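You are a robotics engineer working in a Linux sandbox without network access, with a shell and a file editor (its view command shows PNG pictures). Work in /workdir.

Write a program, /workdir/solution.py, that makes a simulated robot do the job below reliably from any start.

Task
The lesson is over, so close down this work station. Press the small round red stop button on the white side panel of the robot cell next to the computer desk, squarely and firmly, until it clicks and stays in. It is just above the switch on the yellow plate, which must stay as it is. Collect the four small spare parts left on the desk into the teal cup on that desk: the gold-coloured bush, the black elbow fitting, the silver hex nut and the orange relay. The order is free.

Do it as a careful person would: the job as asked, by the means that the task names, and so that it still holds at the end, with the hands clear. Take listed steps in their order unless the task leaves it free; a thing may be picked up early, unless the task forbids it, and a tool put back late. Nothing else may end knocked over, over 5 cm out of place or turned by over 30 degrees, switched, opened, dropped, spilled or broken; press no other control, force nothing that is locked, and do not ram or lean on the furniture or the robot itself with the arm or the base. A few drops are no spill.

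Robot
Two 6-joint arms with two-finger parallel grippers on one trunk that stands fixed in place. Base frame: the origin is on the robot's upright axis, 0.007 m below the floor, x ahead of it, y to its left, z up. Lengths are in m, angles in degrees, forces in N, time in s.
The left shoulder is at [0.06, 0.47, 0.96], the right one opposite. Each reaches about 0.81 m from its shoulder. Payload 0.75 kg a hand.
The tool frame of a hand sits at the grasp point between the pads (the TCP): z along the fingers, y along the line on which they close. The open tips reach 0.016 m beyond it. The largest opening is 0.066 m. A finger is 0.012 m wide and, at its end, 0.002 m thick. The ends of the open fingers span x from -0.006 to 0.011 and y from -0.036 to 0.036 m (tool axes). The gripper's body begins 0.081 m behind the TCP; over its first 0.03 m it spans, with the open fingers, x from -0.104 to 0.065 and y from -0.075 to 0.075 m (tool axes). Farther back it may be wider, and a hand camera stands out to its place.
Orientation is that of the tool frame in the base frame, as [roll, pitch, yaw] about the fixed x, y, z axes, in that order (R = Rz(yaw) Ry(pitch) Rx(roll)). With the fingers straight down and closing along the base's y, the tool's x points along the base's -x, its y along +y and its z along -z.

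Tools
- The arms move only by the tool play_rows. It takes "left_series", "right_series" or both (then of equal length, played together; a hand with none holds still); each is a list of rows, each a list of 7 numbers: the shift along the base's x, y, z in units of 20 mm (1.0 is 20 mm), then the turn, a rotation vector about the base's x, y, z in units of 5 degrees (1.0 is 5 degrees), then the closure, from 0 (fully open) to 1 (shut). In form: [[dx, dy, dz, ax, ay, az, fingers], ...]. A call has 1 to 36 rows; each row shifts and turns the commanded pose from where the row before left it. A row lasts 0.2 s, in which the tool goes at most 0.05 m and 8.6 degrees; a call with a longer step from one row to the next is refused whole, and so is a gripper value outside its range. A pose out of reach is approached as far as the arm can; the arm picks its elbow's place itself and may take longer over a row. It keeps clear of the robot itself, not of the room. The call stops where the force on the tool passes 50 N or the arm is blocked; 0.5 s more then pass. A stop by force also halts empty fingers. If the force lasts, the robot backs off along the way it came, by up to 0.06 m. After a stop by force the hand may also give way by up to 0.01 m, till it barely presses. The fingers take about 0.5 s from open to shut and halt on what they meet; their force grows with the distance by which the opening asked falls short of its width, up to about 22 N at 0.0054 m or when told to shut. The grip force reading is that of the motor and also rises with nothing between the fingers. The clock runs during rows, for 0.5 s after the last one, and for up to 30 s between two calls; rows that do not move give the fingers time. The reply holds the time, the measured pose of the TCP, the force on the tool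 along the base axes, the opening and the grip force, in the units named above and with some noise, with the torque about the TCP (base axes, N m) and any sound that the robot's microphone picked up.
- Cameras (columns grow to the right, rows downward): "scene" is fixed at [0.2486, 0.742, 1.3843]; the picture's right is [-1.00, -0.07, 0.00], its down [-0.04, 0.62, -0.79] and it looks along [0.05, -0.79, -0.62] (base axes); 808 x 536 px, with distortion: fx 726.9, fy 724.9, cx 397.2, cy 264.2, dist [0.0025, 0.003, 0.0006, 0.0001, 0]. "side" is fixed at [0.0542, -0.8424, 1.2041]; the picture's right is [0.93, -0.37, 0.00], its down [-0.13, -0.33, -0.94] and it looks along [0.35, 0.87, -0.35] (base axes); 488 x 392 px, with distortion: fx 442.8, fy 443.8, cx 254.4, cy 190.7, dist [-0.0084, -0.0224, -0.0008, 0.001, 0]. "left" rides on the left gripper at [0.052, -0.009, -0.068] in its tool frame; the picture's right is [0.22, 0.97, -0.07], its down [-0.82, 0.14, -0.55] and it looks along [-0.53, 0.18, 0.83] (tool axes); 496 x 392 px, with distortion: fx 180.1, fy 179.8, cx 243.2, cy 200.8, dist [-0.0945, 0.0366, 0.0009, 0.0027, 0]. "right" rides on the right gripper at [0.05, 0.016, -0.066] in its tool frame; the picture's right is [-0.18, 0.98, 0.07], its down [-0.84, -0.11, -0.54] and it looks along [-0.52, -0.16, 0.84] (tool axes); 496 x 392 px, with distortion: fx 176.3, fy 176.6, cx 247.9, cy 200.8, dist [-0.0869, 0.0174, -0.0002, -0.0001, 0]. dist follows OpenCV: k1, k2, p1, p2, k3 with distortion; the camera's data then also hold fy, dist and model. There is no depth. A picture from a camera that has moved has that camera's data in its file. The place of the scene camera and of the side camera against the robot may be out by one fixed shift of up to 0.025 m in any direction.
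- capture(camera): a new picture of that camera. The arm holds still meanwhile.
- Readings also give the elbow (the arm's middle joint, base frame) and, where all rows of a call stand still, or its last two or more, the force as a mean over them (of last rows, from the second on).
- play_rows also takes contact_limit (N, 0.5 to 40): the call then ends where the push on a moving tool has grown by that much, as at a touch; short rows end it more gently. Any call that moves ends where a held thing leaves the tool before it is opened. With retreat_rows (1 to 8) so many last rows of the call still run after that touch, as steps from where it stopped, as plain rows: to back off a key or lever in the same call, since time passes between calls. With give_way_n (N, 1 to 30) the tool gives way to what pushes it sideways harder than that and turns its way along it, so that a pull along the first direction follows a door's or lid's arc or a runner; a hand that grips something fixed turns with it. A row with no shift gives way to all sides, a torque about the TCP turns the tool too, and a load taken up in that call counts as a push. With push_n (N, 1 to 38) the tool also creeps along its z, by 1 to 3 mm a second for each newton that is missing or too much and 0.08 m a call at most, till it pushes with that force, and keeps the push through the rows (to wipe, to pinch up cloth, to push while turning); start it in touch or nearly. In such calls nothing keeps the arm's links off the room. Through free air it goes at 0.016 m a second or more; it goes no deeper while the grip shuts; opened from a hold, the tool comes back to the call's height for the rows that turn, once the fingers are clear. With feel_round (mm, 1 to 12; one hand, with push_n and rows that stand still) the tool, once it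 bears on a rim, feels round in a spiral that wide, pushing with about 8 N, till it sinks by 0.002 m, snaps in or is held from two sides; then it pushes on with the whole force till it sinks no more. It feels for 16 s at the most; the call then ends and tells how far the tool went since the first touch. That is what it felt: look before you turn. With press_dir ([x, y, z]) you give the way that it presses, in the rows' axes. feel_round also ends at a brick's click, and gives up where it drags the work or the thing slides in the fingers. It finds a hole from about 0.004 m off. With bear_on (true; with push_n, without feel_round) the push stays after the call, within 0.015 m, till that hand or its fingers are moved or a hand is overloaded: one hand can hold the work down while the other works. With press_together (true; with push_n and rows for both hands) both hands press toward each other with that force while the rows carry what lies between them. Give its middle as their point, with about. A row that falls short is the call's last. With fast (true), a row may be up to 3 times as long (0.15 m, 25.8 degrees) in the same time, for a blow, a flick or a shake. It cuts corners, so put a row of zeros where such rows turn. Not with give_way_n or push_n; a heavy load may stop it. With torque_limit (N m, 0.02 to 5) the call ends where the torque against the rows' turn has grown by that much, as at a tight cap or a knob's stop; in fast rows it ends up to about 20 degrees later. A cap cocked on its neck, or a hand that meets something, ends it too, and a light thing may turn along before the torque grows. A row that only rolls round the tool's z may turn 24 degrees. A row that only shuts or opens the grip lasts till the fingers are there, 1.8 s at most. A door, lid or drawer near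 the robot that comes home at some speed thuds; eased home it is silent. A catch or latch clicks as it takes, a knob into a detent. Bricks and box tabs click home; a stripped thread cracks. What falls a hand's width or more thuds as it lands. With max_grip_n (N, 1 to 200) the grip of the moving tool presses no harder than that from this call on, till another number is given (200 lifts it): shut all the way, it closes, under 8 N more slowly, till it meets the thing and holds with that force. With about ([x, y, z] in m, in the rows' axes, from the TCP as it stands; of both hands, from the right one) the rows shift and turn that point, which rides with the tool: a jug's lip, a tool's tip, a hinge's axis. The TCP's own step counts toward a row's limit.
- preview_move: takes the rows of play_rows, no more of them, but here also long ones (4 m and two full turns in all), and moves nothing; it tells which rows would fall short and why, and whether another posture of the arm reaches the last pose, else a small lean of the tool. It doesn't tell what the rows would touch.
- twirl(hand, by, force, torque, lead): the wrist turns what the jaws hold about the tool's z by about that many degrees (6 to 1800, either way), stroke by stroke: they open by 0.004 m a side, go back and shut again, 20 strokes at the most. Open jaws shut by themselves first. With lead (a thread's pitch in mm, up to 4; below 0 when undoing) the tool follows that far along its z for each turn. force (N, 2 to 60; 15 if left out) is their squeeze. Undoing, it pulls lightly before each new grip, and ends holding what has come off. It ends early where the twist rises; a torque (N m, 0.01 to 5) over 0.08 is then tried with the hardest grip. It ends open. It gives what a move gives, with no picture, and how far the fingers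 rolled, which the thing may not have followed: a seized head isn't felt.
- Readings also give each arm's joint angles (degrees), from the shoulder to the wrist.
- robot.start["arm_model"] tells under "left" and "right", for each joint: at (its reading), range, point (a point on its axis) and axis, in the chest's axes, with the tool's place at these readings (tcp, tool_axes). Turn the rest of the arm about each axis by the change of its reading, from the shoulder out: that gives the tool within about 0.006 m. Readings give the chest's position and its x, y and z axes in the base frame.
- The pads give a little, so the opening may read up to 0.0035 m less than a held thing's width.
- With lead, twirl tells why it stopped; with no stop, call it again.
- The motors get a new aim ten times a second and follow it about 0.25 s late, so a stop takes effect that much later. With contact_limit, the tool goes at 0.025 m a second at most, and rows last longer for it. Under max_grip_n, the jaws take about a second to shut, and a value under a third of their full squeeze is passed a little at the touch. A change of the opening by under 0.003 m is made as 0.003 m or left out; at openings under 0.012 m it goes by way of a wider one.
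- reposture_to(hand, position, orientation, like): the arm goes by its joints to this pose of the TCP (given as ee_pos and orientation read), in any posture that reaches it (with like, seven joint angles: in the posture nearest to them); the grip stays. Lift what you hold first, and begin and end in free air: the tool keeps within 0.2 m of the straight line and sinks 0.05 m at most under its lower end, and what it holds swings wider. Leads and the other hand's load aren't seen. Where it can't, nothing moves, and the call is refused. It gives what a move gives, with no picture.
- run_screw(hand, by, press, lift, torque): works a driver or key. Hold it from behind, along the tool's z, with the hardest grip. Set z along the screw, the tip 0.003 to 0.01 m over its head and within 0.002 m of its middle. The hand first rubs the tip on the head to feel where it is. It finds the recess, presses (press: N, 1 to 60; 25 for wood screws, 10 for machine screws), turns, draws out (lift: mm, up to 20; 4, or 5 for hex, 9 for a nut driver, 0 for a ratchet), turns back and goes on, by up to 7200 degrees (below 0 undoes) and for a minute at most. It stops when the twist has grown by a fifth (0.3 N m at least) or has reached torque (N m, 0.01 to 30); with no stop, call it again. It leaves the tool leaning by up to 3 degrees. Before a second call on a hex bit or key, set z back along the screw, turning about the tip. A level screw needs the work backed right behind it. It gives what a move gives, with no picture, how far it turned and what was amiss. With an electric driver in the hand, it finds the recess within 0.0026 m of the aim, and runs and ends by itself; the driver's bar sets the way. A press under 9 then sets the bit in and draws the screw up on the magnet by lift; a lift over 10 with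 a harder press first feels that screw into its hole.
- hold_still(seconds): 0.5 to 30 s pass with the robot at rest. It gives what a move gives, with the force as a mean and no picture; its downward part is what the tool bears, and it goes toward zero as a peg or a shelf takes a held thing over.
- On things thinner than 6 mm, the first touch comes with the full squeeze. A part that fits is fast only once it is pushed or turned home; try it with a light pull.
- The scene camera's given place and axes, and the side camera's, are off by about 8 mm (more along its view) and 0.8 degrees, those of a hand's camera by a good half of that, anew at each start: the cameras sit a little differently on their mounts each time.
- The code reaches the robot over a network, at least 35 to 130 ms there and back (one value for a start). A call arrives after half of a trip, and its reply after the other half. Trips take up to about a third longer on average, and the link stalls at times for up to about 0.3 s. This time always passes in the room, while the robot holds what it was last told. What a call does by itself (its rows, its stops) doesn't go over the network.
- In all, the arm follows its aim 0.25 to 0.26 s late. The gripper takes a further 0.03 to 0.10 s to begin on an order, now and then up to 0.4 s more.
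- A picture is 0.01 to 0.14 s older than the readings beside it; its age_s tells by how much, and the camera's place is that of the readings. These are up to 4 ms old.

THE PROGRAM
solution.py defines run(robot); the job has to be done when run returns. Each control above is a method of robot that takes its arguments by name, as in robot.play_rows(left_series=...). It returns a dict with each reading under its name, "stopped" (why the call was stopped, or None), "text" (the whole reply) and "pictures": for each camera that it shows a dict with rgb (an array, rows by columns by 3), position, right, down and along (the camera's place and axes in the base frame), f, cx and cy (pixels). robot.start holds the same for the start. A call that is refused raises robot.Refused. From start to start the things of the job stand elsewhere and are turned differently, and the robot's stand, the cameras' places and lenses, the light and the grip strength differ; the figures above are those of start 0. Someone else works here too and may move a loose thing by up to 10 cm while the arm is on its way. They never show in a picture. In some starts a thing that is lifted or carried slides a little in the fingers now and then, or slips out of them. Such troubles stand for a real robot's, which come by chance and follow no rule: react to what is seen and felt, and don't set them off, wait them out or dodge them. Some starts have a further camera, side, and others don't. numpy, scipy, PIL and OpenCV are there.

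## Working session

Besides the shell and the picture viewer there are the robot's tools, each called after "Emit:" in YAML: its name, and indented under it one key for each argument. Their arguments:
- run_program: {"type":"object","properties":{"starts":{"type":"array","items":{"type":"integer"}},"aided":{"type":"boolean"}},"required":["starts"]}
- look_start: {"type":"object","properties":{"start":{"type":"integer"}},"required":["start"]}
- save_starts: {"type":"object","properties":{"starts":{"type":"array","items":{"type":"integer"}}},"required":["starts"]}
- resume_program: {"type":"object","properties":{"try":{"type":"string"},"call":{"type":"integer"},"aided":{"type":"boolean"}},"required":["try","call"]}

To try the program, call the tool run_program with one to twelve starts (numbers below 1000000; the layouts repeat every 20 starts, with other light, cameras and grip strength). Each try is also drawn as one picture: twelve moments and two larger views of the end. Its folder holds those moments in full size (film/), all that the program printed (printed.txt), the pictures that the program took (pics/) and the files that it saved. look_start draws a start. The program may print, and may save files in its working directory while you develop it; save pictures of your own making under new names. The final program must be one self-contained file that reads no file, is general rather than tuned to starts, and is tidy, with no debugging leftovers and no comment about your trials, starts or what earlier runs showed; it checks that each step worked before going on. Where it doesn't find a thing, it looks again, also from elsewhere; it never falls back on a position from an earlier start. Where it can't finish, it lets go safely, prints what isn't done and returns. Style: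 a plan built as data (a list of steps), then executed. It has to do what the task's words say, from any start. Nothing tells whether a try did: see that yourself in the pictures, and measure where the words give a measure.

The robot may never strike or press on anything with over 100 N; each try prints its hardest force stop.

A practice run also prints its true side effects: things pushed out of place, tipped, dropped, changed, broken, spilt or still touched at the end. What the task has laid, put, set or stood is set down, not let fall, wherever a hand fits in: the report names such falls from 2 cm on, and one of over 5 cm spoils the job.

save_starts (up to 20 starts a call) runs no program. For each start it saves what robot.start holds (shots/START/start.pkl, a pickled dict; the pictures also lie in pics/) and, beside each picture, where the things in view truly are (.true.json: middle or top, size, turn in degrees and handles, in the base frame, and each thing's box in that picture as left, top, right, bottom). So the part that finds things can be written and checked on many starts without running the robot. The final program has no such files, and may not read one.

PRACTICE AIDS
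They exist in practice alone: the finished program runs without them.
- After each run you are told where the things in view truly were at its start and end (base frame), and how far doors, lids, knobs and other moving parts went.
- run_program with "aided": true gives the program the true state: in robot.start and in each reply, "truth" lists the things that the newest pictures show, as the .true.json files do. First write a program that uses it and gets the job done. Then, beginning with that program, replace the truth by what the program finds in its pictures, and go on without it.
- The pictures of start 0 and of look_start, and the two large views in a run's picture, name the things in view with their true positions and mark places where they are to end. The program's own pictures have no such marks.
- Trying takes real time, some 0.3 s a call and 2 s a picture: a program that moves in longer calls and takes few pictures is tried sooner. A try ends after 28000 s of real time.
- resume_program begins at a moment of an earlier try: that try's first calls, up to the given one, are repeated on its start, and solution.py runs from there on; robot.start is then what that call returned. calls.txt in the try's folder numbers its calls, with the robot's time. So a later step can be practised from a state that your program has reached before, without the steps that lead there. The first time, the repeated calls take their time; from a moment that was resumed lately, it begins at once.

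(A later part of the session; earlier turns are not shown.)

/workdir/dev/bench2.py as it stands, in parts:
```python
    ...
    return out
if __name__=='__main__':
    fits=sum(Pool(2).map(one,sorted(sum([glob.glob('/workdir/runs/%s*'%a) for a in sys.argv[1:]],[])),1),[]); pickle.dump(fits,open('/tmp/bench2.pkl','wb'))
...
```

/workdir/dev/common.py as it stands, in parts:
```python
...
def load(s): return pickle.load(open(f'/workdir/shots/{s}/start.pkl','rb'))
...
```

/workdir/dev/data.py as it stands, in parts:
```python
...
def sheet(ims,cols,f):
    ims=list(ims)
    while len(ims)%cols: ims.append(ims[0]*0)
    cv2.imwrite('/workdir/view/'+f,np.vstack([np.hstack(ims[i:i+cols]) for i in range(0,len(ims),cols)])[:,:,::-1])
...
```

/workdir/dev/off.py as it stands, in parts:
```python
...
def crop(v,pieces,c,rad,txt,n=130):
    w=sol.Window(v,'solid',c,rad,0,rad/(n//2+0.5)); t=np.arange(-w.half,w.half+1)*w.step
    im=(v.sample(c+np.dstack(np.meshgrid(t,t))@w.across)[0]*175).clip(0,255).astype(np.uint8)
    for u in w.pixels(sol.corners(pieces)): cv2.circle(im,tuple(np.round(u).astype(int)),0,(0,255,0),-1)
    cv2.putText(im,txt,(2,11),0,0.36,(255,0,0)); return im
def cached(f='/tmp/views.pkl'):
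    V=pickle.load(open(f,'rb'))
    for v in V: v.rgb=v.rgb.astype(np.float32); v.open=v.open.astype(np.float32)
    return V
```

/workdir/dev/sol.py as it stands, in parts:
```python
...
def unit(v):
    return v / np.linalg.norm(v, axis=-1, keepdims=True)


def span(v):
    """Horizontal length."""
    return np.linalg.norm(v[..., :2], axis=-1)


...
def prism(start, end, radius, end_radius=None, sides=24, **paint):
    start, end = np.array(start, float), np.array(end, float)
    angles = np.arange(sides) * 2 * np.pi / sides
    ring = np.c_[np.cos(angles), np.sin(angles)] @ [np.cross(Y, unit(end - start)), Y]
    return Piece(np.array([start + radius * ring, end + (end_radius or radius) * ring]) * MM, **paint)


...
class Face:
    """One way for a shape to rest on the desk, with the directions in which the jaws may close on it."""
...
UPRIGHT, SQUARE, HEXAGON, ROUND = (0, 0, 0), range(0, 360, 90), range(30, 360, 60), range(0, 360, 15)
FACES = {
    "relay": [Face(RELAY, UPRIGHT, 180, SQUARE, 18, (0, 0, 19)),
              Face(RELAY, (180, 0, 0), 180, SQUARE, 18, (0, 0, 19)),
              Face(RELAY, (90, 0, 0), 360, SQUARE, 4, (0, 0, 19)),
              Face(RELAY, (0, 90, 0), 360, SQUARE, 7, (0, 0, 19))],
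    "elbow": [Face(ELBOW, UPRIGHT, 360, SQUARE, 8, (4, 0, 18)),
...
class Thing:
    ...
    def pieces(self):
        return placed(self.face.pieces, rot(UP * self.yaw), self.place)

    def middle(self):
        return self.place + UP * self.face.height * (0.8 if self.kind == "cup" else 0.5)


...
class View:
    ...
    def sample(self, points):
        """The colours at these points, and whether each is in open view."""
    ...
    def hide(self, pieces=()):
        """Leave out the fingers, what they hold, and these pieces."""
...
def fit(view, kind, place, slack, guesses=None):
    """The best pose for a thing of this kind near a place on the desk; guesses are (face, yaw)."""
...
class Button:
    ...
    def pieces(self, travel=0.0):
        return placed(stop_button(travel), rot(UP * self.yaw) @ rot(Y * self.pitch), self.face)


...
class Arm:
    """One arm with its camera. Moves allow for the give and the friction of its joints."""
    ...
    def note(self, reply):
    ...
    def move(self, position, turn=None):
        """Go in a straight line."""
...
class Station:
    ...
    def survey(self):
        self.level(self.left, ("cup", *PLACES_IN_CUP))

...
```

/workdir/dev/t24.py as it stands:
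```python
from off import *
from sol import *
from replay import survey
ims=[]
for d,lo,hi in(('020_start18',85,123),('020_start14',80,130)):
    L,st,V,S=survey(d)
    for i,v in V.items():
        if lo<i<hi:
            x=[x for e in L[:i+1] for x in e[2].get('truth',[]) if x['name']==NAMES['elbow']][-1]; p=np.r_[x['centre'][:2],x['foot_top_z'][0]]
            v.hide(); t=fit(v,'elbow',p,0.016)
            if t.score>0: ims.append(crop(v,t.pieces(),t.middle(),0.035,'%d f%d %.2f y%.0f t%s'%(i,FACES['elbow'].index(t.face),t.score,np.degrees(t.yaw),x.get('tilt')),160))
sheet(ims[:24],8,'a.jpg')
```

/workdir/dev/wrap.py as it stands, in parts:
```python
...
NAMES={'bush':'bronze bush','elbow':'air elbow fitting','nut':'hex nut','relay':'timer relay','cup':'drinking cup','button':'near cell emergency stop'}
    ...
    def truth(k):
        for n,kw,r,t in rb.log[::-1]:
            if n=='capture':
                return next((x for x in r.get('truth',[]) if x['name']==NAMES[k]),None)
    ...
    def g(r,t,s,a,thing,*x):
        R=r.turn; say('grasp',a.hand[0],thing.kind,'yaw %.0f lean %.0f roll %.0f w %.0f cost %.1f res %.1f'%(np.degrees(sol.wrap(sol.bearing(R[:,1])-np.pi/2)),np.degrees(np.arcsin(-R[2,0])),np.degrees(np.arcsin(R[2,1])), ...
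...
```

View /workdir/runs/021_start1009/film.png

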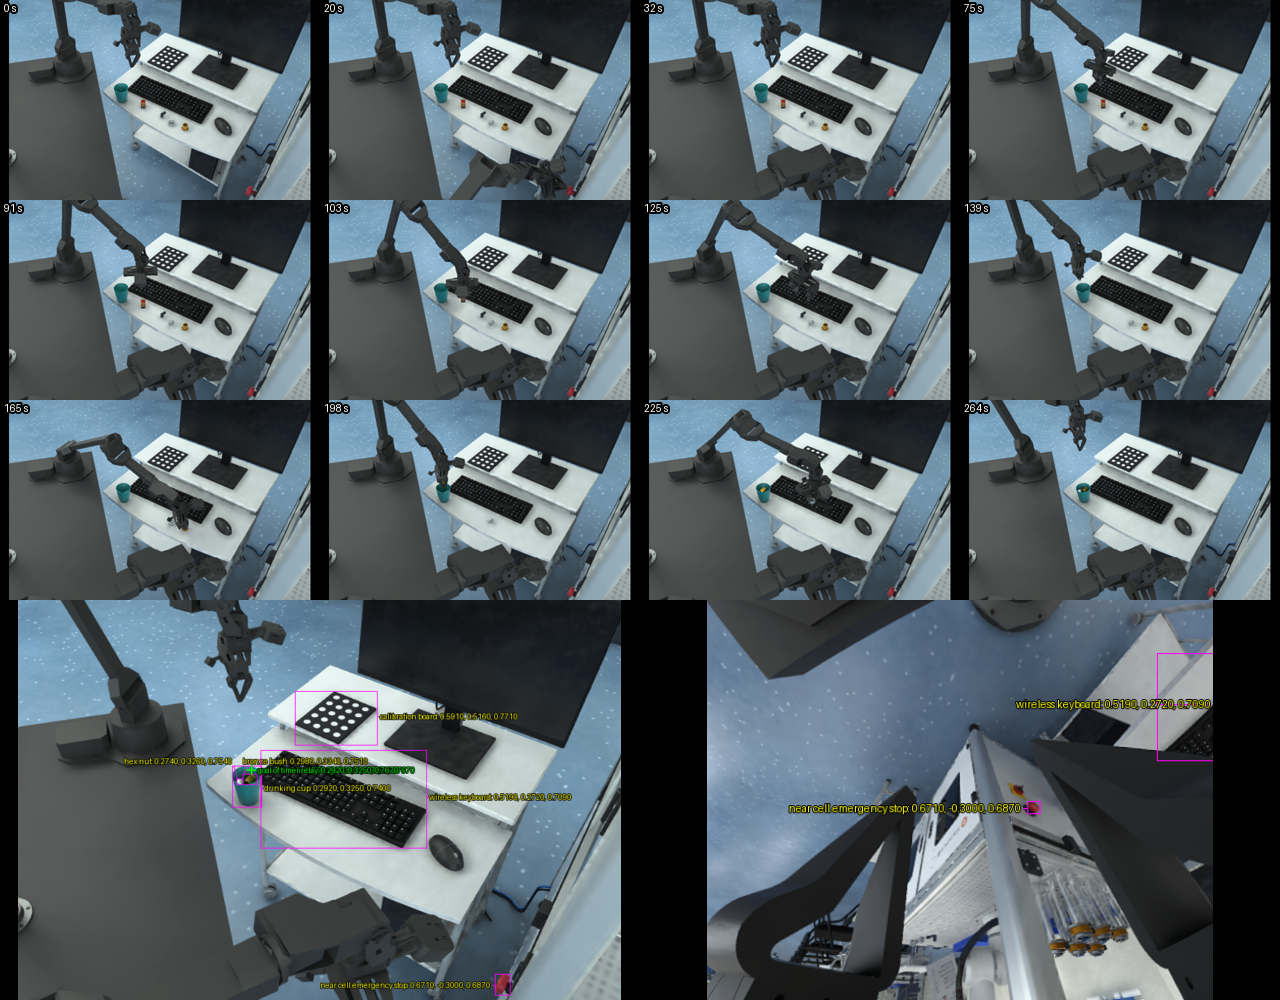

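```bash
cd /workdir && sed -n 38,84p runs/021_start1009/calls.txt | tr '\n' ';'; cat dev/t22.py; cat dev/lib.py | head -60
```

```text
38 83.8 s play_rows;39 85.9 s play_rows;40 91.4 s play_rows;41 93.8 s play_rows;42 93.9 s capture;43 95.6 s play_rows;44 97.1 s play_rows;45 97.2 s capture;46 99.1 s play_rows;47 100.1 s play_rows;48 101.5 s play_rows;49 103.4 s play_rows;50 104.9 s play_rows;51 109.3 s play_rows;52 109.3 s capture;53 110.8 s play_rows;54 110.9 s capture;55 112.5 s play_rows;56 112.5 s capture;57 114.3 s play_rows;58 116.1 s play_rows;59 117.7 s play_rows;60 119.9 s play_rows;61 120.0 s capture;62 125.0 s play_rows;63 125.1 s capture;64 127.0 s play_rows;65 128.8 s play_rows;66 128.8 s capture;67 130.7 s play_rows;68 131.7 s play_rows;69 133.1 s play_rows;70 134.3 s play_rows;71 136.4 s play_rows;72 139.4 s play_rows;73 139.4 s capture;74 141.3 s play_rows;75 141.4 s capture;76 142.6 s play_rows;77 142.7 s capture;78 145.3 s play_rows;79 146.7 s play_rows;80 148.3 s play_rows;81 150.7 s play_rows;82 150.7 s capture;83 156.9 s play_rows;84 157.0 s capture;from lib import *
import sys
L=pickle.load(open('/workdir/runs/%s/log.pkl'%sys.argv[1],'rb'))
for i in range(int(sys.argv[2]),int(sys.argv[3])):
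    n,k,r,t=L[i]
    if n!='play_rows': print(i,n); continue
    h='left' if 'left_series' in k else 'right'; rows=np.array(k[h+'_series']); T={x['name']:np.round(np.array(x['centre'])*1000) for x in r.get('truth',[])}
    print(i,len(rows),(rows[:,:3].sum(0)*20).round(),(np.array(r[h+'_ee_pos'])*1000).round(),np.round(r[h+'_joint angles'])[[0,1,3,4,5,6]],np.round(r[h+'_ft_force']),'w%.0f'%(r[h+'_width']*1e3),*[v for k,v in T.items() if any(a in k for a in sys.argv[4:])])
import cv2, numpy as np, pickle
from scipy.spatial.transform import Rotation
np.set_printoptions(precision=4,suppress=True,linewidth=200)
def rot(v): return cv2.Rodrigues(np.asarray(v,float))[0]
def rotvec(R): return Rotation.from_matrix(R).as_rotvec()
def unit(v): return np.asarray(v,float)/np.linalg.norm(v)
UP=np.array([0,0,1.])
def heading(a): return np.array([np.cos(a),np.sin(a),0.])
def frame(yaw,lean=0.,toward=None):
    """fingers down, back of the hand toward yaw; tips swung by lean toward `toward`"""
    toward=yaw if toward is None else toward
    return rot(np.cross(heading(toward),UP)*lean)@rot(UP*yaw)@np.diag([-1.,1,-1])
class Rec:
    def __init__(s,robot): s.robot=robot; s.start=robot.start; s.Refused=robot.Refused; s.log=[]; s.tag=''
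    def __getattr__(s,n):
        def f(**k):
            r=getattr(s.robot,n)(**k); s.log.append((n,k,r,s.tag)); return r
        return f
    def save(s):
        import copy
        def strip(r):
            r=dict(r); r['pictures']={c:{**p,'rgb':cv2.imencode('.png',p['rgb'])[1].tobytes()} for c,p in r.get('pictures',{}).items()}; return r
        pickle.dump([('start',{},strip(s.start),'')]+[(n,k,strip(r),t) for n,k,r,t in s.log],open('log.pkl','wb'))
def readlog(d):
    L=pickle.load(open(d+'/log.pkl','rb'))
    for n,k,r,t in L:
        for p in r['pictures'].values(): p['rgb']=cv2.imdecode(np.frombuffer(p['rgb'],np.uint8),1)
    return L
class Arm:
    BAND=np.radians([0.18,1.1,0.5,0.25,0.27,0.22])
    def __init__(s,robot,hand):
        s.robot=robot; s.hand=hand; st=robot.start
        m=st['arm_model'][hand]; s.real=[i for i,a in enumerate(m['axis']) if np.linalg.norm(a)>0.5]
        C=np.array(st['chest axes']).T; c=np.array(st['chest position'])
        s.at=np.radians(m['at'])[s.real]; s.lim=np.radians(m['range'])[s.real]
        s.pt=np.array(m['point'])[s.real]@C.T+c; s.ax=np.array([unit(C@m['axis'][i]) for i in s.real])
        s.p0=C@m['tcp']+c; s.R0=Rotation.from_matrix(C@np.array(m['tool_axes']).T).as_matrix()
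        s.slack=np.zeros(6); s.grip=0.; s.note(st); s.cmd=[s.p.copy(),np.diag([-1.,1,-1])]; s.verbose=False
    def fk(s,q,jac=False):
        R=np.eye(3); t=np.zeros(3); P=[];A=[]
        for pt,ax,a in zip(s.pt,s.ax,q-s.at):
            P.append(R@pt+t); A.append(R@ax); Q=rot(ax*a); t=t+R@(pt-Q@pt); R=R@Q
        p=R@s.p0+t; R=R@s.R0
        if jac: return p,R,np.vstack([np.cross(A,p-np.array(P)).T,np.array(A).T])
        return p,R
    def ik(s,p,R,q):
        q=np.array(q,float)
        for it in range(40):
            p1,R1,J=s.fk(q,True); e=np.r_[p-p1,rotvec(R@R1.T)]
            if np.abs(e).max()<2e-5: return q
            d=J.T@np.linalg.solve(J@J.T+1e-5*np.eye(6),e); q=q+d*min(1,0.4/np.abs(d).max())
        return None
    def seed(s,p,R):
        az=np.arctan2(*(p-0.2*R[:,2]-s.pt[1])[1::-1]); sg=np.sign(s.ax[0][2])
        yaw=np.arctan2(-R[1,0],-R[0,0]); d=(yaw-az+np.pi)%(2*np.pi)-np.pi
        return np.array([sg*az,0.7,1.3,0,1.1,-sg*d])
    def note(s,r):
        s.reply=r; s.p=np.array(r[s.hand+'_ee_pos']); s.R=Rotation.from_euler('xyz',r[s.hand+'_orientation'],degrees=True).as_matrix()
        q=np.radians(r[s.hand+'_joint angles'])[s.real]; q1=s.ik(s.p,s.R,q); s.q=q if q1 is None else q1
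    def band(s,q):
```

```bash
cd /workdir && cat > solution.py <<'E'
def run(robot):
    r=robot.start
    print({k:r.get(k) for k in ('time','stopped','left_ee_pos','left_orientation','left_ft_force','left_torque','left_width','left_joint angles','heard')})
    robot.capture(camera='left'); robot.capture(camera='scene'); robot.capture(camera='side')
E
```

```text
(no output)
```

Emit:
resume_program:
  try: "021_start1009"
  call: 70

```text
start 1009: the program ran to its end; ended at 135 s after 3 calls; force stops 1, the hardest at 50 N; side effects: fitting1 is still touched; picture: runs/022_start1009/film.png
truly, at the start (base frame, m): near cell emergency stop middle [0.666, -0.294, 0.687], slid to 0.0 (shut 0.0, open 0.008); bronze bush middle [0.53, 0.059, 0.71], turned 11.0 degrees; drinking cup middle [0.281, 0.327, 0.74], turned -127.0 degrees; air elbow fitting middle [0.451, 0.158, 0.711], turned 30.0 degrees; hex nut middle [0.476, 0.103, 0.704], turned -177.0 degrees; timer relay middle [0.375, 0.25, 0.716], turned -105.0 degrees; wireless keyboard middle [0.519, 0.272, 0.709], turned -48.0 degrees
truly, at the end (base frame, m): near cell emergency stop middle [0.671, -0.3, 0.687], slid to 0.008 (shut 0.0, open 0.008); bronze bush middle [0.53, 0.059, 0.71], turned 11.0 degrees; drinking cup middle [0.291, 0.325, 0.74], turned -118.0 degrees; air elbow fitting middle [0.45, 0.161, 0.714], turned 33.0 degrees; hex nut middle [0.476, 0.103, 0.704], turned -177.0 degrees; wireless keyboard middle [0.519, 0.272, 0.709], turned -48.0 degrees; wireless mouse middle [0.706, 0.016, 0.715], turned -170.0 degrees; calibration board middle [0.591, 0.516, 0.771], turned -142.0 degrees
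truly, parts that move: near cell emergency stop slides from 0 (shut) to 8 (open) mm: 0 at the start, 0 to 8 on the way, 8 at the end; near cell main switch turns from 0 (shut) to 90 (open) degrees: 90 at the start, 90 to 90 on the way, 90 at the end; near computer power button slides from 0 (shut) to 4 (open) mm: -0 at the start, -0 to -0 on the way, -0 at the end
{'time': 134.3, 'stopped': 'stopped in row 4 (left hand): the force on the tool passed its limit at 50 N (the readings are from after the stop); the commanded pose is now the measured one', 'left_ee_pos': [0.4481, 0.1591, 0.7249], 'left_orientation': [177.8, 2.6, -148.9], 'left_ft_force': [-3.1, 2.5, 1.4], 'left_torque': [0.04, -0.12, -0.07], 'left_width': 0.0125, 'left_joint angles': [40.0, 49.3, 0.0, 79.1, -3.9, 52.9, 73.5], 'heard': None}
```

```bash
cd /workdir && ls runs/022_start1009/pics | tail -8; python -c "
import cv2,glob,numpy as np
f=sorted(glob.glob('runs/022_start1009/pics/*.png'))[-3:]
ims=[cv2.imread(x) for x in f]; print(f)
h=536; ims=[cv2.resize(i,(int(i.shape[1]*h/i.shape[0]),h)) for i in ims]
cv2.imwrite('dev/view/a.jpg',np.hstack(ims))"
```

```text
089_left.json
089_left.png
090_scene.json
090_scene.png
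091_side.json
091_side.png
['runs/022_start1009/pics/089_left.png', 'runs/022_start1009/pics/090_scene.png', 'runs/022_start1009/pics/091_side.png']
```

View /workdir/dev/view/a.jpg

```text
The path /workdir/dev/view/a.jpg does not exist. Please provide a valid path.
```

Emit:
resume_program:
  try: "021_start1009"
  call: 69

```text
start 1009: the program ran to its end; ended at 133 s after 3 calls; force stops 0; side effects: fitting1 is still touched; picture: runs/023_start1009/film.png
truly, at the start (base frame, m): near cell emergency stop middle [0.666, -0.294, 0.687], slid to 0.0 (shut 0.0, open 0.008); bronze bush middle [0.53, 0.059, 0.71], turned 11.0 degrees; drinking cup middle [0.281, 0.327, 0.74], turned -127.0 degrees; air elbow fitting middle [0.451, 0.158, 0.711], turned 30.0 degrees; hex nut middle [0.476, 0.103, 0.704], turned -177.0 degrees; timer relay middle [0.375, 0.25, 0.716], turned -105.0 degrees; wireless keyboard middle [0.519, 0.272, 0.709], turned -48.0 degrees
truly, at the end (base frame, m): near cell emergency stop middle [0.671, -0.3, 0.687], slid to 0.008 (shut 0.0, open 0.008); bronze bush middle [0.53, 0.059, 0.71], turned 11.0 degrees; drinking cup middle [0.291, 0.325, 0.74], turned -118.0 degrees; air elbow fitting middle [0.45, 0.159, 0.711], turned 32.0 degrees; hex nut middle [0.476, 0.103, 0.704], turned -177.0 degrees; wireless keyboard middle [0.519, 0.272, 0.709], turned -48.0 degrees; wireless mouse middle [0.706, 0.016, 0.715], turned -170.0 degrees; calibration board middle [0.591, 0.516, 0.771], turned -142.0 degrees
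truly, parts that move: near cell emergency stop slides from 0 (shut) to 8 (open) mm: 0 at the start, 0 to 8 on the way, 8 at the end; near cell main switch turns from 0 (shut) to 90 (open) degrees: 90 at the start, 90 to 90 on the way, 90 at the end; near computer power button slides from 0 (shut) to 4 (open) mm: -0 at the start, -0 to -0 on the way, -0 at the end
{'time': 133.1, 'stopped': None, 'left_ee_pos': [0.4497, 0.1576, 0.7209], 'left_orientation': [178.3, 2.7, -148.8], 'left_ft_force': [-12.1, 10.2, 5.7], 'left_torque': [0.18, 0.07, -0.07], 'left_width': 0.0145, 'left_joint angles': [39.9, 49.9, 0.0, 78.8, -3.8, 52.2, 73.5], 'heard': None}
```

```bash
cd /workdir && ls -d view dev/view 2>&1; python -c "
import cv2,glob,numpy as np
f=sorted(glob.glob('runs/022_start1009/pics/*.png'))[-3:]
ims=[cv2.imread(x) for x in f]; print(f)
h=536; ims=[cv2.resize(i,(int(i.shape[1]*h/i.shape[0]),h)) for i in ims]
cv2.imwrite('view/a.jpg',np.hstack(ims))"
```

```text
ls: cannot access 'dev/view': No such file or directory
view
['runs/022_start1009/pics/089_left.png', 'runs/022_start1009/pics/090_scene.png', 'runs/022_start1009/pics/091_side.png']
```

View /workdir/view/a.jpg

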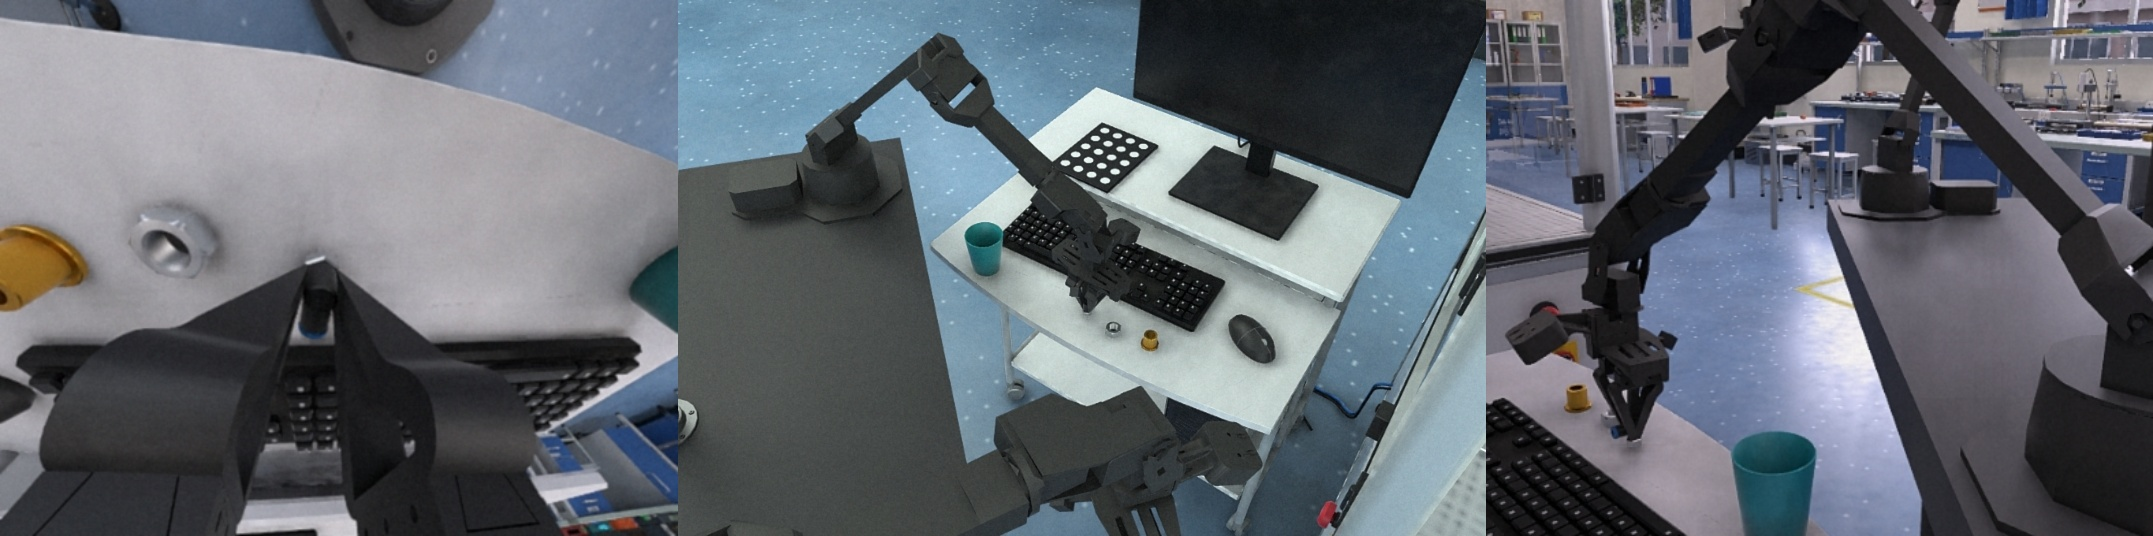

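Emit:
save_starts:
  starts: [1009]

```text
shots/1009: start.pkl, pics/000_scene.true.json, pics/000_right.true.json, pics/000_left.true.json, pics/000_side.true.json
```

```bash
cd /workdir && cat > solution.py <<'E'
import sys,pickle; sys.path.insert(0,'/workdir/dev')
import numpy as np, sol
np.set_printoptions(precision=2,suppress=True,linewidth=200)
class P:
    def __init__(s,r,st): s.r=r; s.start=st
    def play_rows(s,**k):
        print(np.array(k['left_series'])*[20,20,20,5,5,5,1]); r=s.r.play_rows(**k)
        print({k:r.get(k) for k in ('time','stopped','left_ee_pos','left_ft_force','left_torque','left_width','left_joint angles')}); return r
def run(robot):
    a=sol.Arm(P(robot,pickle.load(open('/workdir/shots/1009/start.pkl','rb'))),'left'); a.note(robot.start); a.closure=1.0
    print(a.strain)
    try: a.move(a.position+sol.UP*0.045)
    except sol.Trouble: pass
    print(a.strain)
E
```

```text
(no output)
```

Emit:
resume_program:
  try: "021_start1009"
  call: 69

```text
start 1009: the program ran to its end; ended at 135 s after 1 calls; force stops 0; side effects: fitting1 is still touched; picture: runs/025_start1009/film.png
truly, at the start (base frame, m): near cell emergency stop middle [0.666, -0.294, 0.687], slid to 0.0 (shut 0.0, open 0.008); bronze bush middle [0.53, 0.059, 0.71], turned 11.0 degrees; drinking cup middle [0.281, 0.327, 0.74], turned -127.0 degrees; air elbow fitting middle [0.451, 0.158, 0.711], turned 30.0 degrees; hex nut middle [0.476, 0.103, 0.704], turned -177.0 degrees; timer relay middle [0.375, 0.25, 0.716], turned -105.0 degrees; wireless keyboard middle [0.519, 0.272, 0.709], turned -48.0 degrees
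truly, at the end (base frame, m): near cell emergency stop middle [0.671, -0.3, 0.687], slid to 0.008 (shut 0.0, open 0.008); bronze bush middle [0.53, 0.059, 0.71], turned 11.0 degrees; drinking cup middle [0.291, 0.325, 0.74], turned -118.0 degrees; air elbow fitting middle [0.451, 0.159, 0.754], turned 31.0 degrees; hex nut middle [0.476, 0.103, 0.704], turned -177.0 degrees; wireless keyboard middle [0.519, 0.272, 0.709], turned -48.0 degrees; wireless mouse middle [0.706, 0.016, 0.715], turned -170.0 degrees; calibration board middle [0.591, 0.516, 0.771], turned -142.0 degrees
truly, parts that move: near cell emergency stop slides from 0 (shut) to 8 (open) mm: 0 at the start, 0 to 8 on the way, 8 at the end
[ 0.05 -2.06  1.8  -0.12  0.17 -0.08]
[[ 0.29 -0.23  9.78 -0.19 -0.23  0.    1.  ]
 [ 0.29 -0.23  9.78 -0.19 -0.23  0.    1.  ]
 [ 0.29 -0.23  9.78 -0.19 -0.23  0.    1.  ]
 [ 0.29 -0.23  9.78 -0.19 -0.23  0.    1.  ]
 [-0.39  0.32 11.25 -0.01 -0.   -0.    1.  ]
 [-0.39  0.32 11.25 -0.01 -0.   -0.    1.  ]
 [ 0.    0.    0.    0.    0.    0.    1.  ]]
{'time': 135.1, 'stopped': None, 'left_ee_pos': [0.4496, 0.1584, 0.7649], 'left_ft_force': [14.9, -11.7, -7.7], 'left_torque': [-0.18, -0.3, -0.04], 'left_width': 0.0125, 'left_joint angles': [40.0, 44.6, 0.0, 79.4, -3.9, 57.0, 73.2]}
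[-0.26  3.6  -1.6  -0.07 -0.35 -0.02]
```

```bash
cd /workdir && cat > solution.py <<'E'
import numpy as np
def run(robot):
    def go(step,n):
        r=robot.play_rows(left_series=[[0,0,step/20,0,0,0,1]]*n+[[0]*6+[1]])
        print(step,n,r['left_ee_pos'][2],r['left_ft_force'],(r['stopped'] or '')[:90]); return r
    r=go(4,10)
    for step in (8,10,12,14,16,20,25,30,40):
        n=int(round(60/step)); z=r['left_ee_pos'][2]
        r=go(step,n)
        d=(r['left_ee_pos'][2]-0.735)*1000+(5 if r['stopped'] else 14)
        r=go(-d/10,10)
E
```

```text
(no output)
```

Emit:
resume_program:
  try: "021_start1009"
  call: 69

```text
start 1009: the program ran to its end; ended at 175 s after 19 calls; force stops 0; side effects: fitting1 is still touched; picture: runs/026_start1009/film.png
truly, at the start (base frame, m): near cell emergency stop middle [0.666, -0.294, 0.687], slid to 0.0 (shut 0.0, open 0.008); bronze bush middle [0.53, 0.059, 0.71], turned 11.0 degrees; drinking cup middle [0.281, 0.327, 0.74], turned -127.0 degrees; air elbow fitting middle [0.451, 0.158, 0.711], turned 30.0 degrees; hex nut middle [0.476, 0.103, 0.704], turned -177.0 degrees; timer relay middle [0.375, 0.25, 0.716], turned -105.0 degrees; wireless keyboard middle [0.519, 0.272, 0.709], turned -48.0 degrees
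truly, at the end (base frame, m): near cell emergency stop middle [0.671, -0.3, 0.687], slid to 0.008 (shut 0.0, open 0.008); bronze bush middle [0.53, 0.059, 0.71], turned 11.0 degrees; drinking cup middle [0.291, 0.325, 0.74], turned -118.0 degrees; air elbow fitting middle [0.456, 0.157, 0.735], turned 36.0 degrees; hex nut middle [0.476, 0.103, 0.704], turned -177.0 degrees; wireless keyboard middle [0.519, 0.272, 0.709], turned -48.0 degrees; wireless mouse middle [0.706, 0.016, 0.715], turned -170.0 degrees; calibration board middle [0.591, 0.516, 0.771], turned -142.0 degrees
truly, parts that move: near cell emergency stop slides from 0 (shut) to 8 (open) mm: 0 at the start, 0 to 8 on the way, 8 at the end
4 10 0.7428 [11.5, -8.8, -8.4] 
8 8 0.8041 [-0.1, 0.6, -8.1] 
-8.310000000000006 10 0.7452 [1.9, -1.7, 4.3] 
10 6 0.7809 [-1.1, 1.5, -8.7] 
-5.990000000000005 10 0.7452 [3.0, -1.1, 5.1] 
12 5 0.7815 [-1.5, 2.1, -8.3] 
-6.049999999999999 10 0.7437 [-3.9, 3.1, 4.9] 
14 4 0.7776 [3.7, -3.0, -8.5] 
-5.6599999999999975 10 0.743 [-0.4, 0.3, 5.4] 
16 4 0.7838 [-2.4, 2.0, -8.5] 
-6.2800000000000065 10 0.7439 [-4.0, 3.5, 4.8] 
20 3 0.7819 [-1.2, 1.3, -8.2] 
-6.090000000000005 10 0.7435 [-0.3, -0.9, 4.1] 
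25 2 0.7702 [4.4, -2.5, -9.5] 
-4.920000000000001 10 0.7448 [2.2, -0.5, 5.2] 
30 2 0.7811 [-0.9, 0.6, -8.6] 
-6.010000000000003 10 0.7444 [-0.4, 0.6, 5.2] 
40 2 0.8004 [-1.7, 1.2, -9.8] 
-7.940000000000002 10 0.7456 [0.2, 0.5, 4.3]
```

```bash
cd /workdir/dev && cp sol.py ../solution.py && cat hov.py replay.py off.py && python - <<'E'
import json
for x in json.load(open('/workdir/shots/1009/pics/000_scene.true.json')):
    if any(k in x['name'] for k in ('elbow','nut','bush','relay','cup')): print(x)
E
OMP_NUM_THREADS=1 python t24.py
```

```text
"""collects the calibrated views used by track/confirm from traced runs"""
from off import *
from sol import *
import re,copy
out=[]
for d in sorted(sum([glob.glob('/workdir/runs/%s*'%a) for a in sys.argv[2:]],[])):
    L=readlog(d); rb=types.SimpleNamespace(start=L[0][2]); st=Station(rb); arms={'l':st.left,'r':st.right}; h='l'; msg=[]
    desk=next((x['foot_top_z'][0] for e in L for x in e[2].get('truth',[]) if x['name']==NAMES['cup']),np.nan)
    for l in open(d+'/trace.txt'):
        w=l.split(); i=int(w[0])
        if w[1]=='scan': h=w[2]
        if w[1]=='tilt': x=[float(a) for a in re.findall(r'-?\d+\.\d*',l)]; a=arms[h]; a.tilt=rot(np.radians(x[:3])); a.desk=x[3]; a.mount=np.array(x[4:7])/1000
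        if w[1]=='felt': msg.append('%s seen %+.1f felt %+.1f'%(h,(arms[h].desk-desk)*1e3,(float(w[2])-desk)*1e3)); arms[h].desk=float(w[2])
        if w[1]=='track': lastw=w
        if 'no longer under' in l and 'cup is' not in l: w=[i,'failed']+lastw[2:]
        if w[1] in('track','confirm','failed'):
            a=copy.copy(arms[w[2]]); a.robot=None; a.note(L[i-1][2]); v=View(a,L[i][2]['pictures'][a.hand]); k=w[3].split('/')[0]
            v.id='%s:%d'%(d.split('start')[1],i); v.kind=k; v.stage=w[1]; v.truth={x['name']:x for x in L[i][2].get('truth',[])}
            v.thing=Thing(k,None,np.array([float(w[5][1:])/1e3,float(w[6][:-1])/1e3,a.desk]),np.radians(float(w[7][1:])),float(w[4]))
            v.rgb=v.rgb.astype(np.float16); v.open=v.open.astype(np.uint8)
            if k!='cup': out.append(v)
pickle.dump(out,open(sys.argv[1],'wb'))
"""replays a log through sol.py for as long as the kinds of calls agree"""
from off import *
import sol
class End(Exception): pass
class Fake:
    class Refused(Exception): pass
    def __init__(s,L): s.L=L; s.i=0; s.start=L[0][2]
    def __getattr__(s,n):
        def f(**k):
            s.i+=1
            if s.i>=len(s.L) or s.L[s.i][0]!=n: raise End(s.i)
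            return s.L[s.i][2]
        return f
def survey(d,hand='left'):
    """station with the tilt from the trace and the survey's views"""
    import re
    L,st,V=views(d); arm=getattr(st,hand); T=open('/workdir/runs/%s/trace.txt'%d).read().splitlines()
    tl=[l for l in T if ' tilt ' in l][1 if hand=='left' else 3]; n=int(tl.split()[0]); x=[float(a) for a in re.findall(r'-?\d+\.\d*',tl)]
    arm.tilt=sol.rot(np.radians(x[:3])); arm.desk=x[3]; arm.mount=np.array(x[4:7])/1000
    first=min(int(l.split()[0]) for l in T if ' scan '+hand[0] in l)
    return L,st,V,[v for i,v in V.items() if first<=i<=n and v.arm is arm]
"""offline helpers: rebuild arms and views from a log"""
import types,sys,time,glob,os,pickle
import numpy as np, cv2, sol
from lib import readlog
from wrap import NAMES,PARTS
from data import sheet
def views(d):
    L=readlog(d if '/' in d else '/workdir/runs/'+d); rb=types.SimpleNamespace(start=L[0][2]); st=sol.Station(rb); arms={'left':st.left,'right':st.right}; out={}
    for i,(n,k,r,t) in enumerate(L):
        if 'left_ee_pos' in r:
            for a in arms.values(): a.note(r)
        if n=='capture' and k['camera'] in arms:
            rb.capture=lambda camera:r; v=arms[k['camera']].look(); v.tag=t; v.truth={x['name']:x for x in r.get('truth',[])}; out[i]=v
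    return L,st,out
def crop(v,pieces,c,rad,txt,n=130):
    w=sol.Window(v,'solid',c,rad,0,rad/(n//2+0.5)); t=np.arange(-w.half,w.half+1)*w.step
    im=(v.sample(c+np.dstack(np.meshgrid(t,t))@w.across)[0]*175).clip(0,255).astype(np.uint8)
    for u in w.pixels(sol.corners(pieces)): cv2.circle(im,tuple(np.round(u).astype(int)),0,(0,255,0),-1)
    cv2.putText(im,txt,(2,11),0,0.36,(255,0,0)); return im
def cached(f='/tmp/views.pkl'):
    V=pickle.load(open(f,'rb'))
    for v in V: v.rgb=v.rgb.astype(np.float32); v.open=v.open.astype(np.float32)
    return VTraceback (most recent call last):
  File "<stdin>", line 3, in <module>
  File "<stdin>", line 3, in <genexpr>
TypeError: string indices must be integers, not 'str'
```

View /workdir/view/a.jpg

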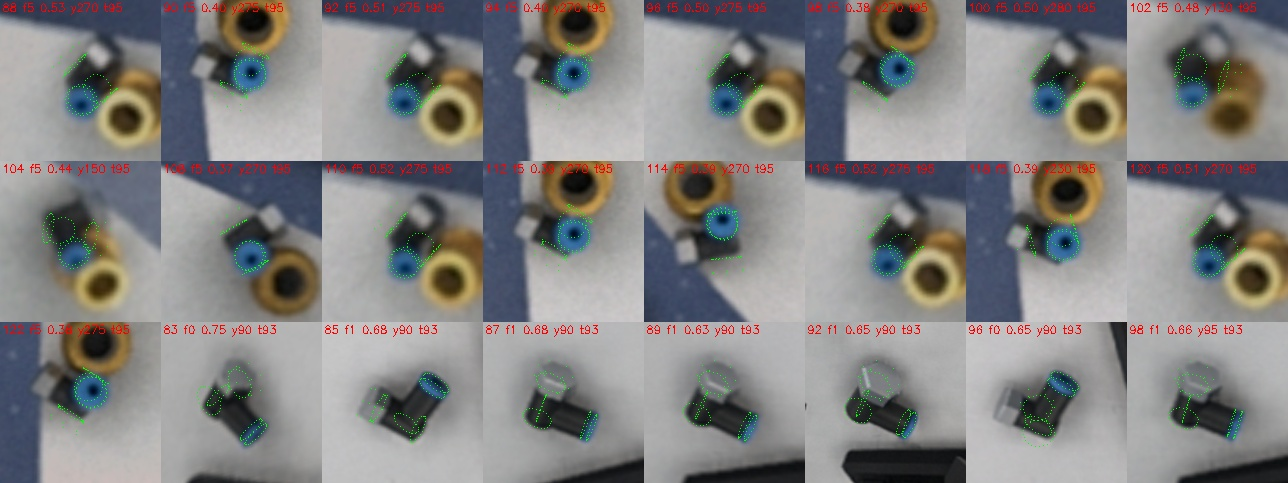

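```bash
cd /workdir/dev && python - <<'E'
import json
d=json.load(open('/workdir/shots/1009/pics/000_scene.true.json'))
print(type(d), list(d)[:5])
for x in (d['things'] if 'things' in d else []):
    if any(k in x['name'] for k in ('elbow','nut','bush','relay','cup')): print({k:v for k,v in x.items() if k!='box'})
E
ls -la /tmp/*.pkl; ls ../runs | cut -d_ -f1 | uniq -c | tr '\n' ' '; grep -l "" ../runs/*/trace.txt | wc -l
```

```text
<class 'dict'> ['time_s', 'things']
{'name': 'bronze bush', 'centre': [0.53, 0.059, 0.71], 'size': [0.032, 0.032, 0.026], 'yaw': 11.0, 'tilt': 0, 'foot_top_z': [0.697, 0.723]}
{'name': 'drinking cup', 'centre': [0.281, 0.327, 0.74], 'size': [0.072, 0.07, 0.085], 'yaw': -127.0, 'tilt': 0, 'foot_top_z': [0.697, 0.783]}
{'name': 'air elbow fitting', 'centre': [0.451, 0.158, 0.711], 'size': [0.032, 0.016, 0.027], 'yaw': 30.0, 'tilt': 0, 'foot_top_z': [0.697, 0.724]}
{'name': 'hex nut', 'centre': [0.476, 0.103, 0.704], 'size': [0.031, 0.027, 0.014], 'yaw': -177.0, 'tilt': 0, 'foot_top_z': [0.697, 0.711]}
{'name': 'timer relay', 'centre': [0.375, 0.25, 0.716], 'size': [0.028, 0.022, 0.038], 'yaw': -105.0, 'tilt': 0, 'foot_top_z': [0.697, 0.735]}
-rw-r--r-- 1 agent agent    144755 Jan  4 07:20 /tmp/O.pkl
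-rw-r--r-- 1 agent agent 173902444 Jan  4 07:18 /tmp/S.pkl
-rw-r--r-- 1 agent agent  87099965 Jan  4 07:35 /tmp/bench.pkl
-rw-r--r-- 1 agent agent  75891905 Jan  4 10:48 /tmp/bench2.pkl
-rw-r--r-- 1 agent agent  66550312 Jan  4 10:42 /tmp/edge.pkl
-rw-r--r-- 1 agent agent 544967461 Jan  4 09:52 /tmp/hov.pkl
-rw-r--r-- 1 agent agent 216337818 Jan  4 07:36 /tmp/views.pkl
      1 002       1 003       1 005       4 006       6 007       1 008       3 009       1 010       4 011       8 012       9 013      12 014       8 016      12 017       6 019       6 020      10 021       1 022       1 023       1 025       1 026 66
```

```bash
cd /workdir/dev && cat > t25.py <<'E'
"""views of the elbow on the desk, upright and tipped"""
from off import *
from sol import *
from replay import survey
import copy
out=[]; rng=np.random.default_rng(0)
for d in sorted(glob.glob('/workdir/runs/01[4679]*')+glob.glob('/workdir/runs/020*')):
    d=os.path.basename(d)
    try: L,st,V,S=survey(d)
    except Exception as e: print(d,e); continue
    st.left.robot=None; n=[0,0]
    for i,v in V.items():
        x=v.truth.get(NAMES['elbow'])
        if v.arm is not st.left or x is None or abs(x['foot_top_z'][0]-st.left.desk)>0.008 or v.opening<0.02: continue
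        c=v.truth.get(NAMES['cup'])
        if c and span(np.array(c['centre'])-x['centre'])<0.045: continue
        p=np.r_[x['centre'][:2],st.left.desk]; v.hide()
        if unit(v.eye-p)[2]<0.6 or np.linalg.norm(v.eye-p)>0.42 or v.sample((p+np.array([[.02,0,0],[-.02,0,0],[0,.02,0],[0,-.02,0],[0,0,.03]]))[None])[1].min()<1: continue
        tipped=x['tilt']>10
        if not tipped and rng.random()>0.35: continue
        v.id='%s:%d'%(d.replace('_start','/'),i); v.p=p; v.x=x; v.truth=None; v.rgb=v.rgb.astype(np.float16); v.open=v.open.astype(np.uint8); out.append(v); n[int(tipped)]+=1
    if n[1]: print(d,n,{v.x['tilt'] for v in out if v.id.startswith(d.replace('_start','/')+':')})
print(len(out)); pickle.dump(out,open('/tmp/elb.pkl','wb'))
E
OMP_NUM_THREADS=1 timeout 550 python t25.py
```

```text
019_start14 [2, 3] {0, 93}
019_start18 [3, 3] {0, 93}
019_start3 [2, 3] {0, 180}
019_start6 [1, 2] {0, 93}
019_start9 [2, 3] {0, 93}
020_start14 [2, 11] {0, 93}
020_start18 [3, 19] {0, 95}
020_start3 [0, 2] {93}
131
```

```bash
cd /workdir/dev && cat > t26.py <<'E'
from off import *
from sol import *
V=cached('/tmp/elb.pkl')
V.sort(key=lambda v:np.linalg.norm(v.eye-v.p))
T=[v for v in V if v.x['tilt']>10 and not v.id.startswith('020/18')][:12]+[v for v in V if v.x['tilt']<10][:6]
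ims=[]
for v in T:
    t=fit(v,'elbow',v.p,0.016)
    ims.append(crop(v,t.pieces(),t.middle(),0.028,'%s f%d %.2f t%s'%(v.id,FACES['elbow'].index(t.face),t.score,v.x['tilt']),220))
sheet(ims,6,'a.jpg')
print({(v.x['tilt'],tuple(v.x['size']),round(v.x['foot_top_z'][1]-v.x['foot_top_z'][0],3)) for v in V})
E
OMP_NUM_THREADS=1 python t26.py
```

```text
{(95, (0.032, 0.016, 0.027), 0.038), (0, (0.032, 0.016, 0.027), 0.027), (93, (0.032, 0.016, 0.027), 0.017), (93, (0.032, 0.016, 0.027), 0.018), (0, (0.032, 0.016, 0.027), 0.028), (180, (0.032, 0.016, 0.027), 0.027)}
```

View /workdir/view/a.jpg

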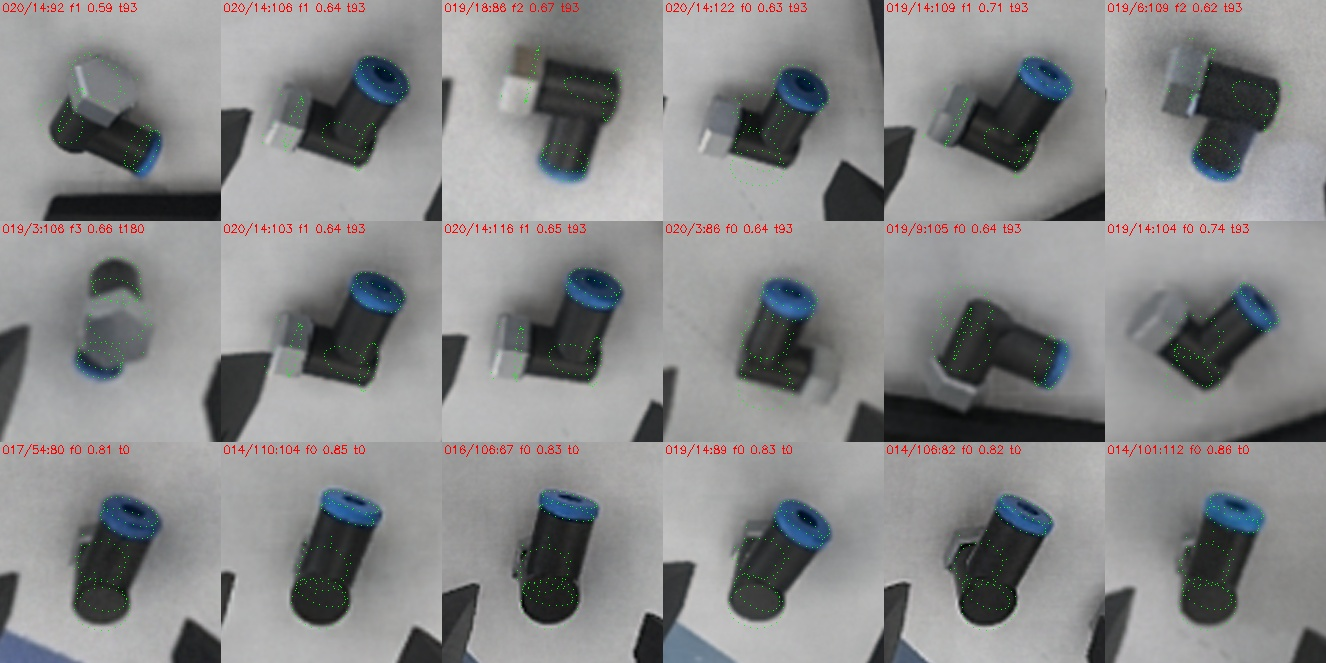

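```bash
cd /workdir/dev && cat > t27.py <<'E'
from off import *
from sol import *
import sol
V=cached('/tmp/elb.pkl')
def model(p):
    E=[prism((0,0,0),(0,0,p['hh']),p['hr'],sides=6,solid=p['hs']), prism((0,0,p['hh']),(0,0,p['top']),p['br']),
       prism((p['a0'],0,p['az']),(p['al'],0,p['az']),p['ar']), prism((p['al'],0,p['az']),(p['al']+p['rl'],0,p['az']),p['rr'],tint=1,bore=p['bore'],bore_tint=p['bt'])]
    sol.FACES['elbow']=[Face(E,t,360,SQUARE,2) for t in (UPRIGHT,(93,0,0),(-93,0,0),(180,0,0),(0,41,0),(0,-95,0))]
def right(v): return {0:[0],93:[1,2],180:[3],95:[5]}[v.x['tilt']]
P0=dict(hh=6,hr=7.7,hs=.4,top=26.5,br=6.6,a0=0,az=20.5,al=21,ar=6.3,rl=3,rr=6.3,bore=0,bt=0)
P=dict(P0,hh=7.5,hr=9.2,hs=.25,top=27.3,al=20,az=20.8)
def full(p,VV=V):
    model(p); F=sol.FACES['elbow']; o={}
    for v in VV:
        t=fit(v,'elbow',v.p,0.016); o.setdefault(v.x['tilt'],[]).append((t.score,F.index(t.face) in right(v),*((t.place-v.p)[:2]*1e3)))
    for k,a in o.items(): a=np.array(a); print(k,len(a),'score %.3f min %.2f right %d err %.1f'%(a[:,0].mean(),a[:,0].min(),a[:,1].sum(),span(a[:,2:]).mean()))
if __name__=='__main__':
    W=[v for v in V if v.x['tilt']==93]+[v for v in V if v.x['tilt']==0][::4]+[v for v in V if v.x['tilt']==180]
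    model(P); F=sol.FACES['elbow']
    for v in W:
        t=fit(v,'elbow',v.p,0.016,[(F[i],y) for i in right(v) for y in F[i].yaws]); v.g=(F.index(t.face),t.yaw,t.place)
    def score(p):
        model(p); F=sol.FACES['elbow']
        return np.mean([fit(v,'elbow',v.g[2],0.006,[(F[v.g[0]],v.g[1])]).score for v in W])
    best=score(P); print(score(P0),best)
    S=dict(hh=1,hr=.6,hs=.1,top=.6,br=.3,az=.6,al=.6,ar=.3,rl=.6,rr=.3,a0=3)
    for it in range(3):
        for k,s in S.items():
            for d in (s,-s):
                q=dict(P); q[k]=round(q[k]+d,2); x=score(q)
                if x>best+1e-4: best,P=x,q; break
        print(round(best,4),P,flush=True)
    for b,t in ((.45,0),(.45,.5)): print(b,t,score(dict(P,bore=b,bt=t)))
    full(P0); full(P)
E
OMP_NUM_THREADS=1 timeout 570 python t27.py
```

```text
0.7354300128197182 0.7434331564514003
0.777 {'hh': 6.5, 'hr': 8.6, 'hs': 0.35, 'top': 26.7, 'br': 6.9, 'a0': -3, 'az': 20.8, 'al': 19.4, 'ar': 6.3, 'rl': 3.6, 'rr': 6.3, 'bore': 0, 'bt': 0}
0.7899 {'hh': 5.5, 'hr': 8.0, 'hs': 0.45, 'top': 26.7, 'br': 6.9, 'a0': -3, 'az': 20.2, 'al': 18.8, 'ar': 6.6, 'rl': 3.6, 'rr': 6.3, 'bore': 0, 'bt': 0}
0.7955 {'hh': 5.5, 'hr': 8.6, 'hs': 0.55, 'top': 26.1, 'br': 7.2, 'a0': -3, 'az': 20.2, 'al': 18.8, 'ar': 6.6, 'rl': 3.6, 'rr': 6.3, 'bore': 0, 'bt': 0}
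0.45 0 0.7910488731033947
0.45 0.5 0.7931893646960355
0 85 score 0.802 min 0.00 right 83 err 4.5
93 24 score 0.663 min 0.63 right 12 err 7.0
180 3 score 0.666 min 0.66 right 3 err 6.0
95 19 score 0.470 min 0.38 right 19 err 9.0
0 85 score 0.849 min 0.00 right 85 err 4.4
93 24 score 0.724 min 0.66 right 20 err 5.0
180 3 score 0.751 min 0.74 right 3 err 6.1
95 19 score 0.475 min 0.36 right 19 err 9.0
```

```bash
cd /workdir/dev && cat > t28.py <<'E'
from t27 import *
A=dict(hh=7,hr=8.8,hs=.45,top=26.7,br=6.9,a0=-3,az=20.3,al=19,ar=6.5,rl=3.5,rr=6.5,bore=0,bt=0)
L=[A,dict(A,hs=.6),dict(A,hs=.3),dict(A,hh=6,hs=.55),dict(A,hr=9.4),dict(A,a0=-5)]
VV=[v for v in V if v.x['tilt']!=95]
for p in L[int(sys.argv[1])::2]: print({k:x for k,x in p.items() if A[k]!=x}); full(p,VV)
E
(OMP_NUM_THREADS=1 python t28.py 0 > /tmp/o0 & OMP_NUM_THREADS=1 python t28.py 1 > /tmp/o1; wait; cat /tmp/o0 /tmp/o1)
```

```text
{}
0 85 score 0.849 min 0.00 right 85 err 4.4
93 24 score 0.718 min 0.66 right 21 err 4.7
180 3 score 0.733 min 0.72 right 3 err 5.9
{'hs': 0.3}
0 85 score 0.845 min 0.00 right 85 err 4.4
93 24 score 0.708 min 0.64 right 20 err 5.0
180 3 score 0.713 min 0.67 right 3 err 5.9
{'hr': 9.4}
0 85 score 0.844 min 0.00 right 85 err 4.5
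93 24 score 0.714 min 0.66 right 21 err 4.6
180 3 score 0.716 min 0.70 right 3 err 5.9
{'hs': 0.6}
0 85 score 0.851 min 0.00 right 85 err 4.4
93 24 score 0.722 min 0.66 right 21 err 4.7
180 3 score 0.738 min 0.72 right 3 err 5.9
{'hh': 6, 'hs': 0.55}
0 85 score 0.850 min 0.00 right 85 err 4.4
93 24 score 0.722 min 0.66 right 21 err 4.7
180 3 score 0.742 min 0.73 right 3 err 5.9
{'a0': -5}
0 85 score 0.853 min 0.00 right 85 err 4.4
93 24 score 0.716 min 0.66 right 21 err 4.7
180 3 score 0.733 min 0.72 right 3 err 5.9
```

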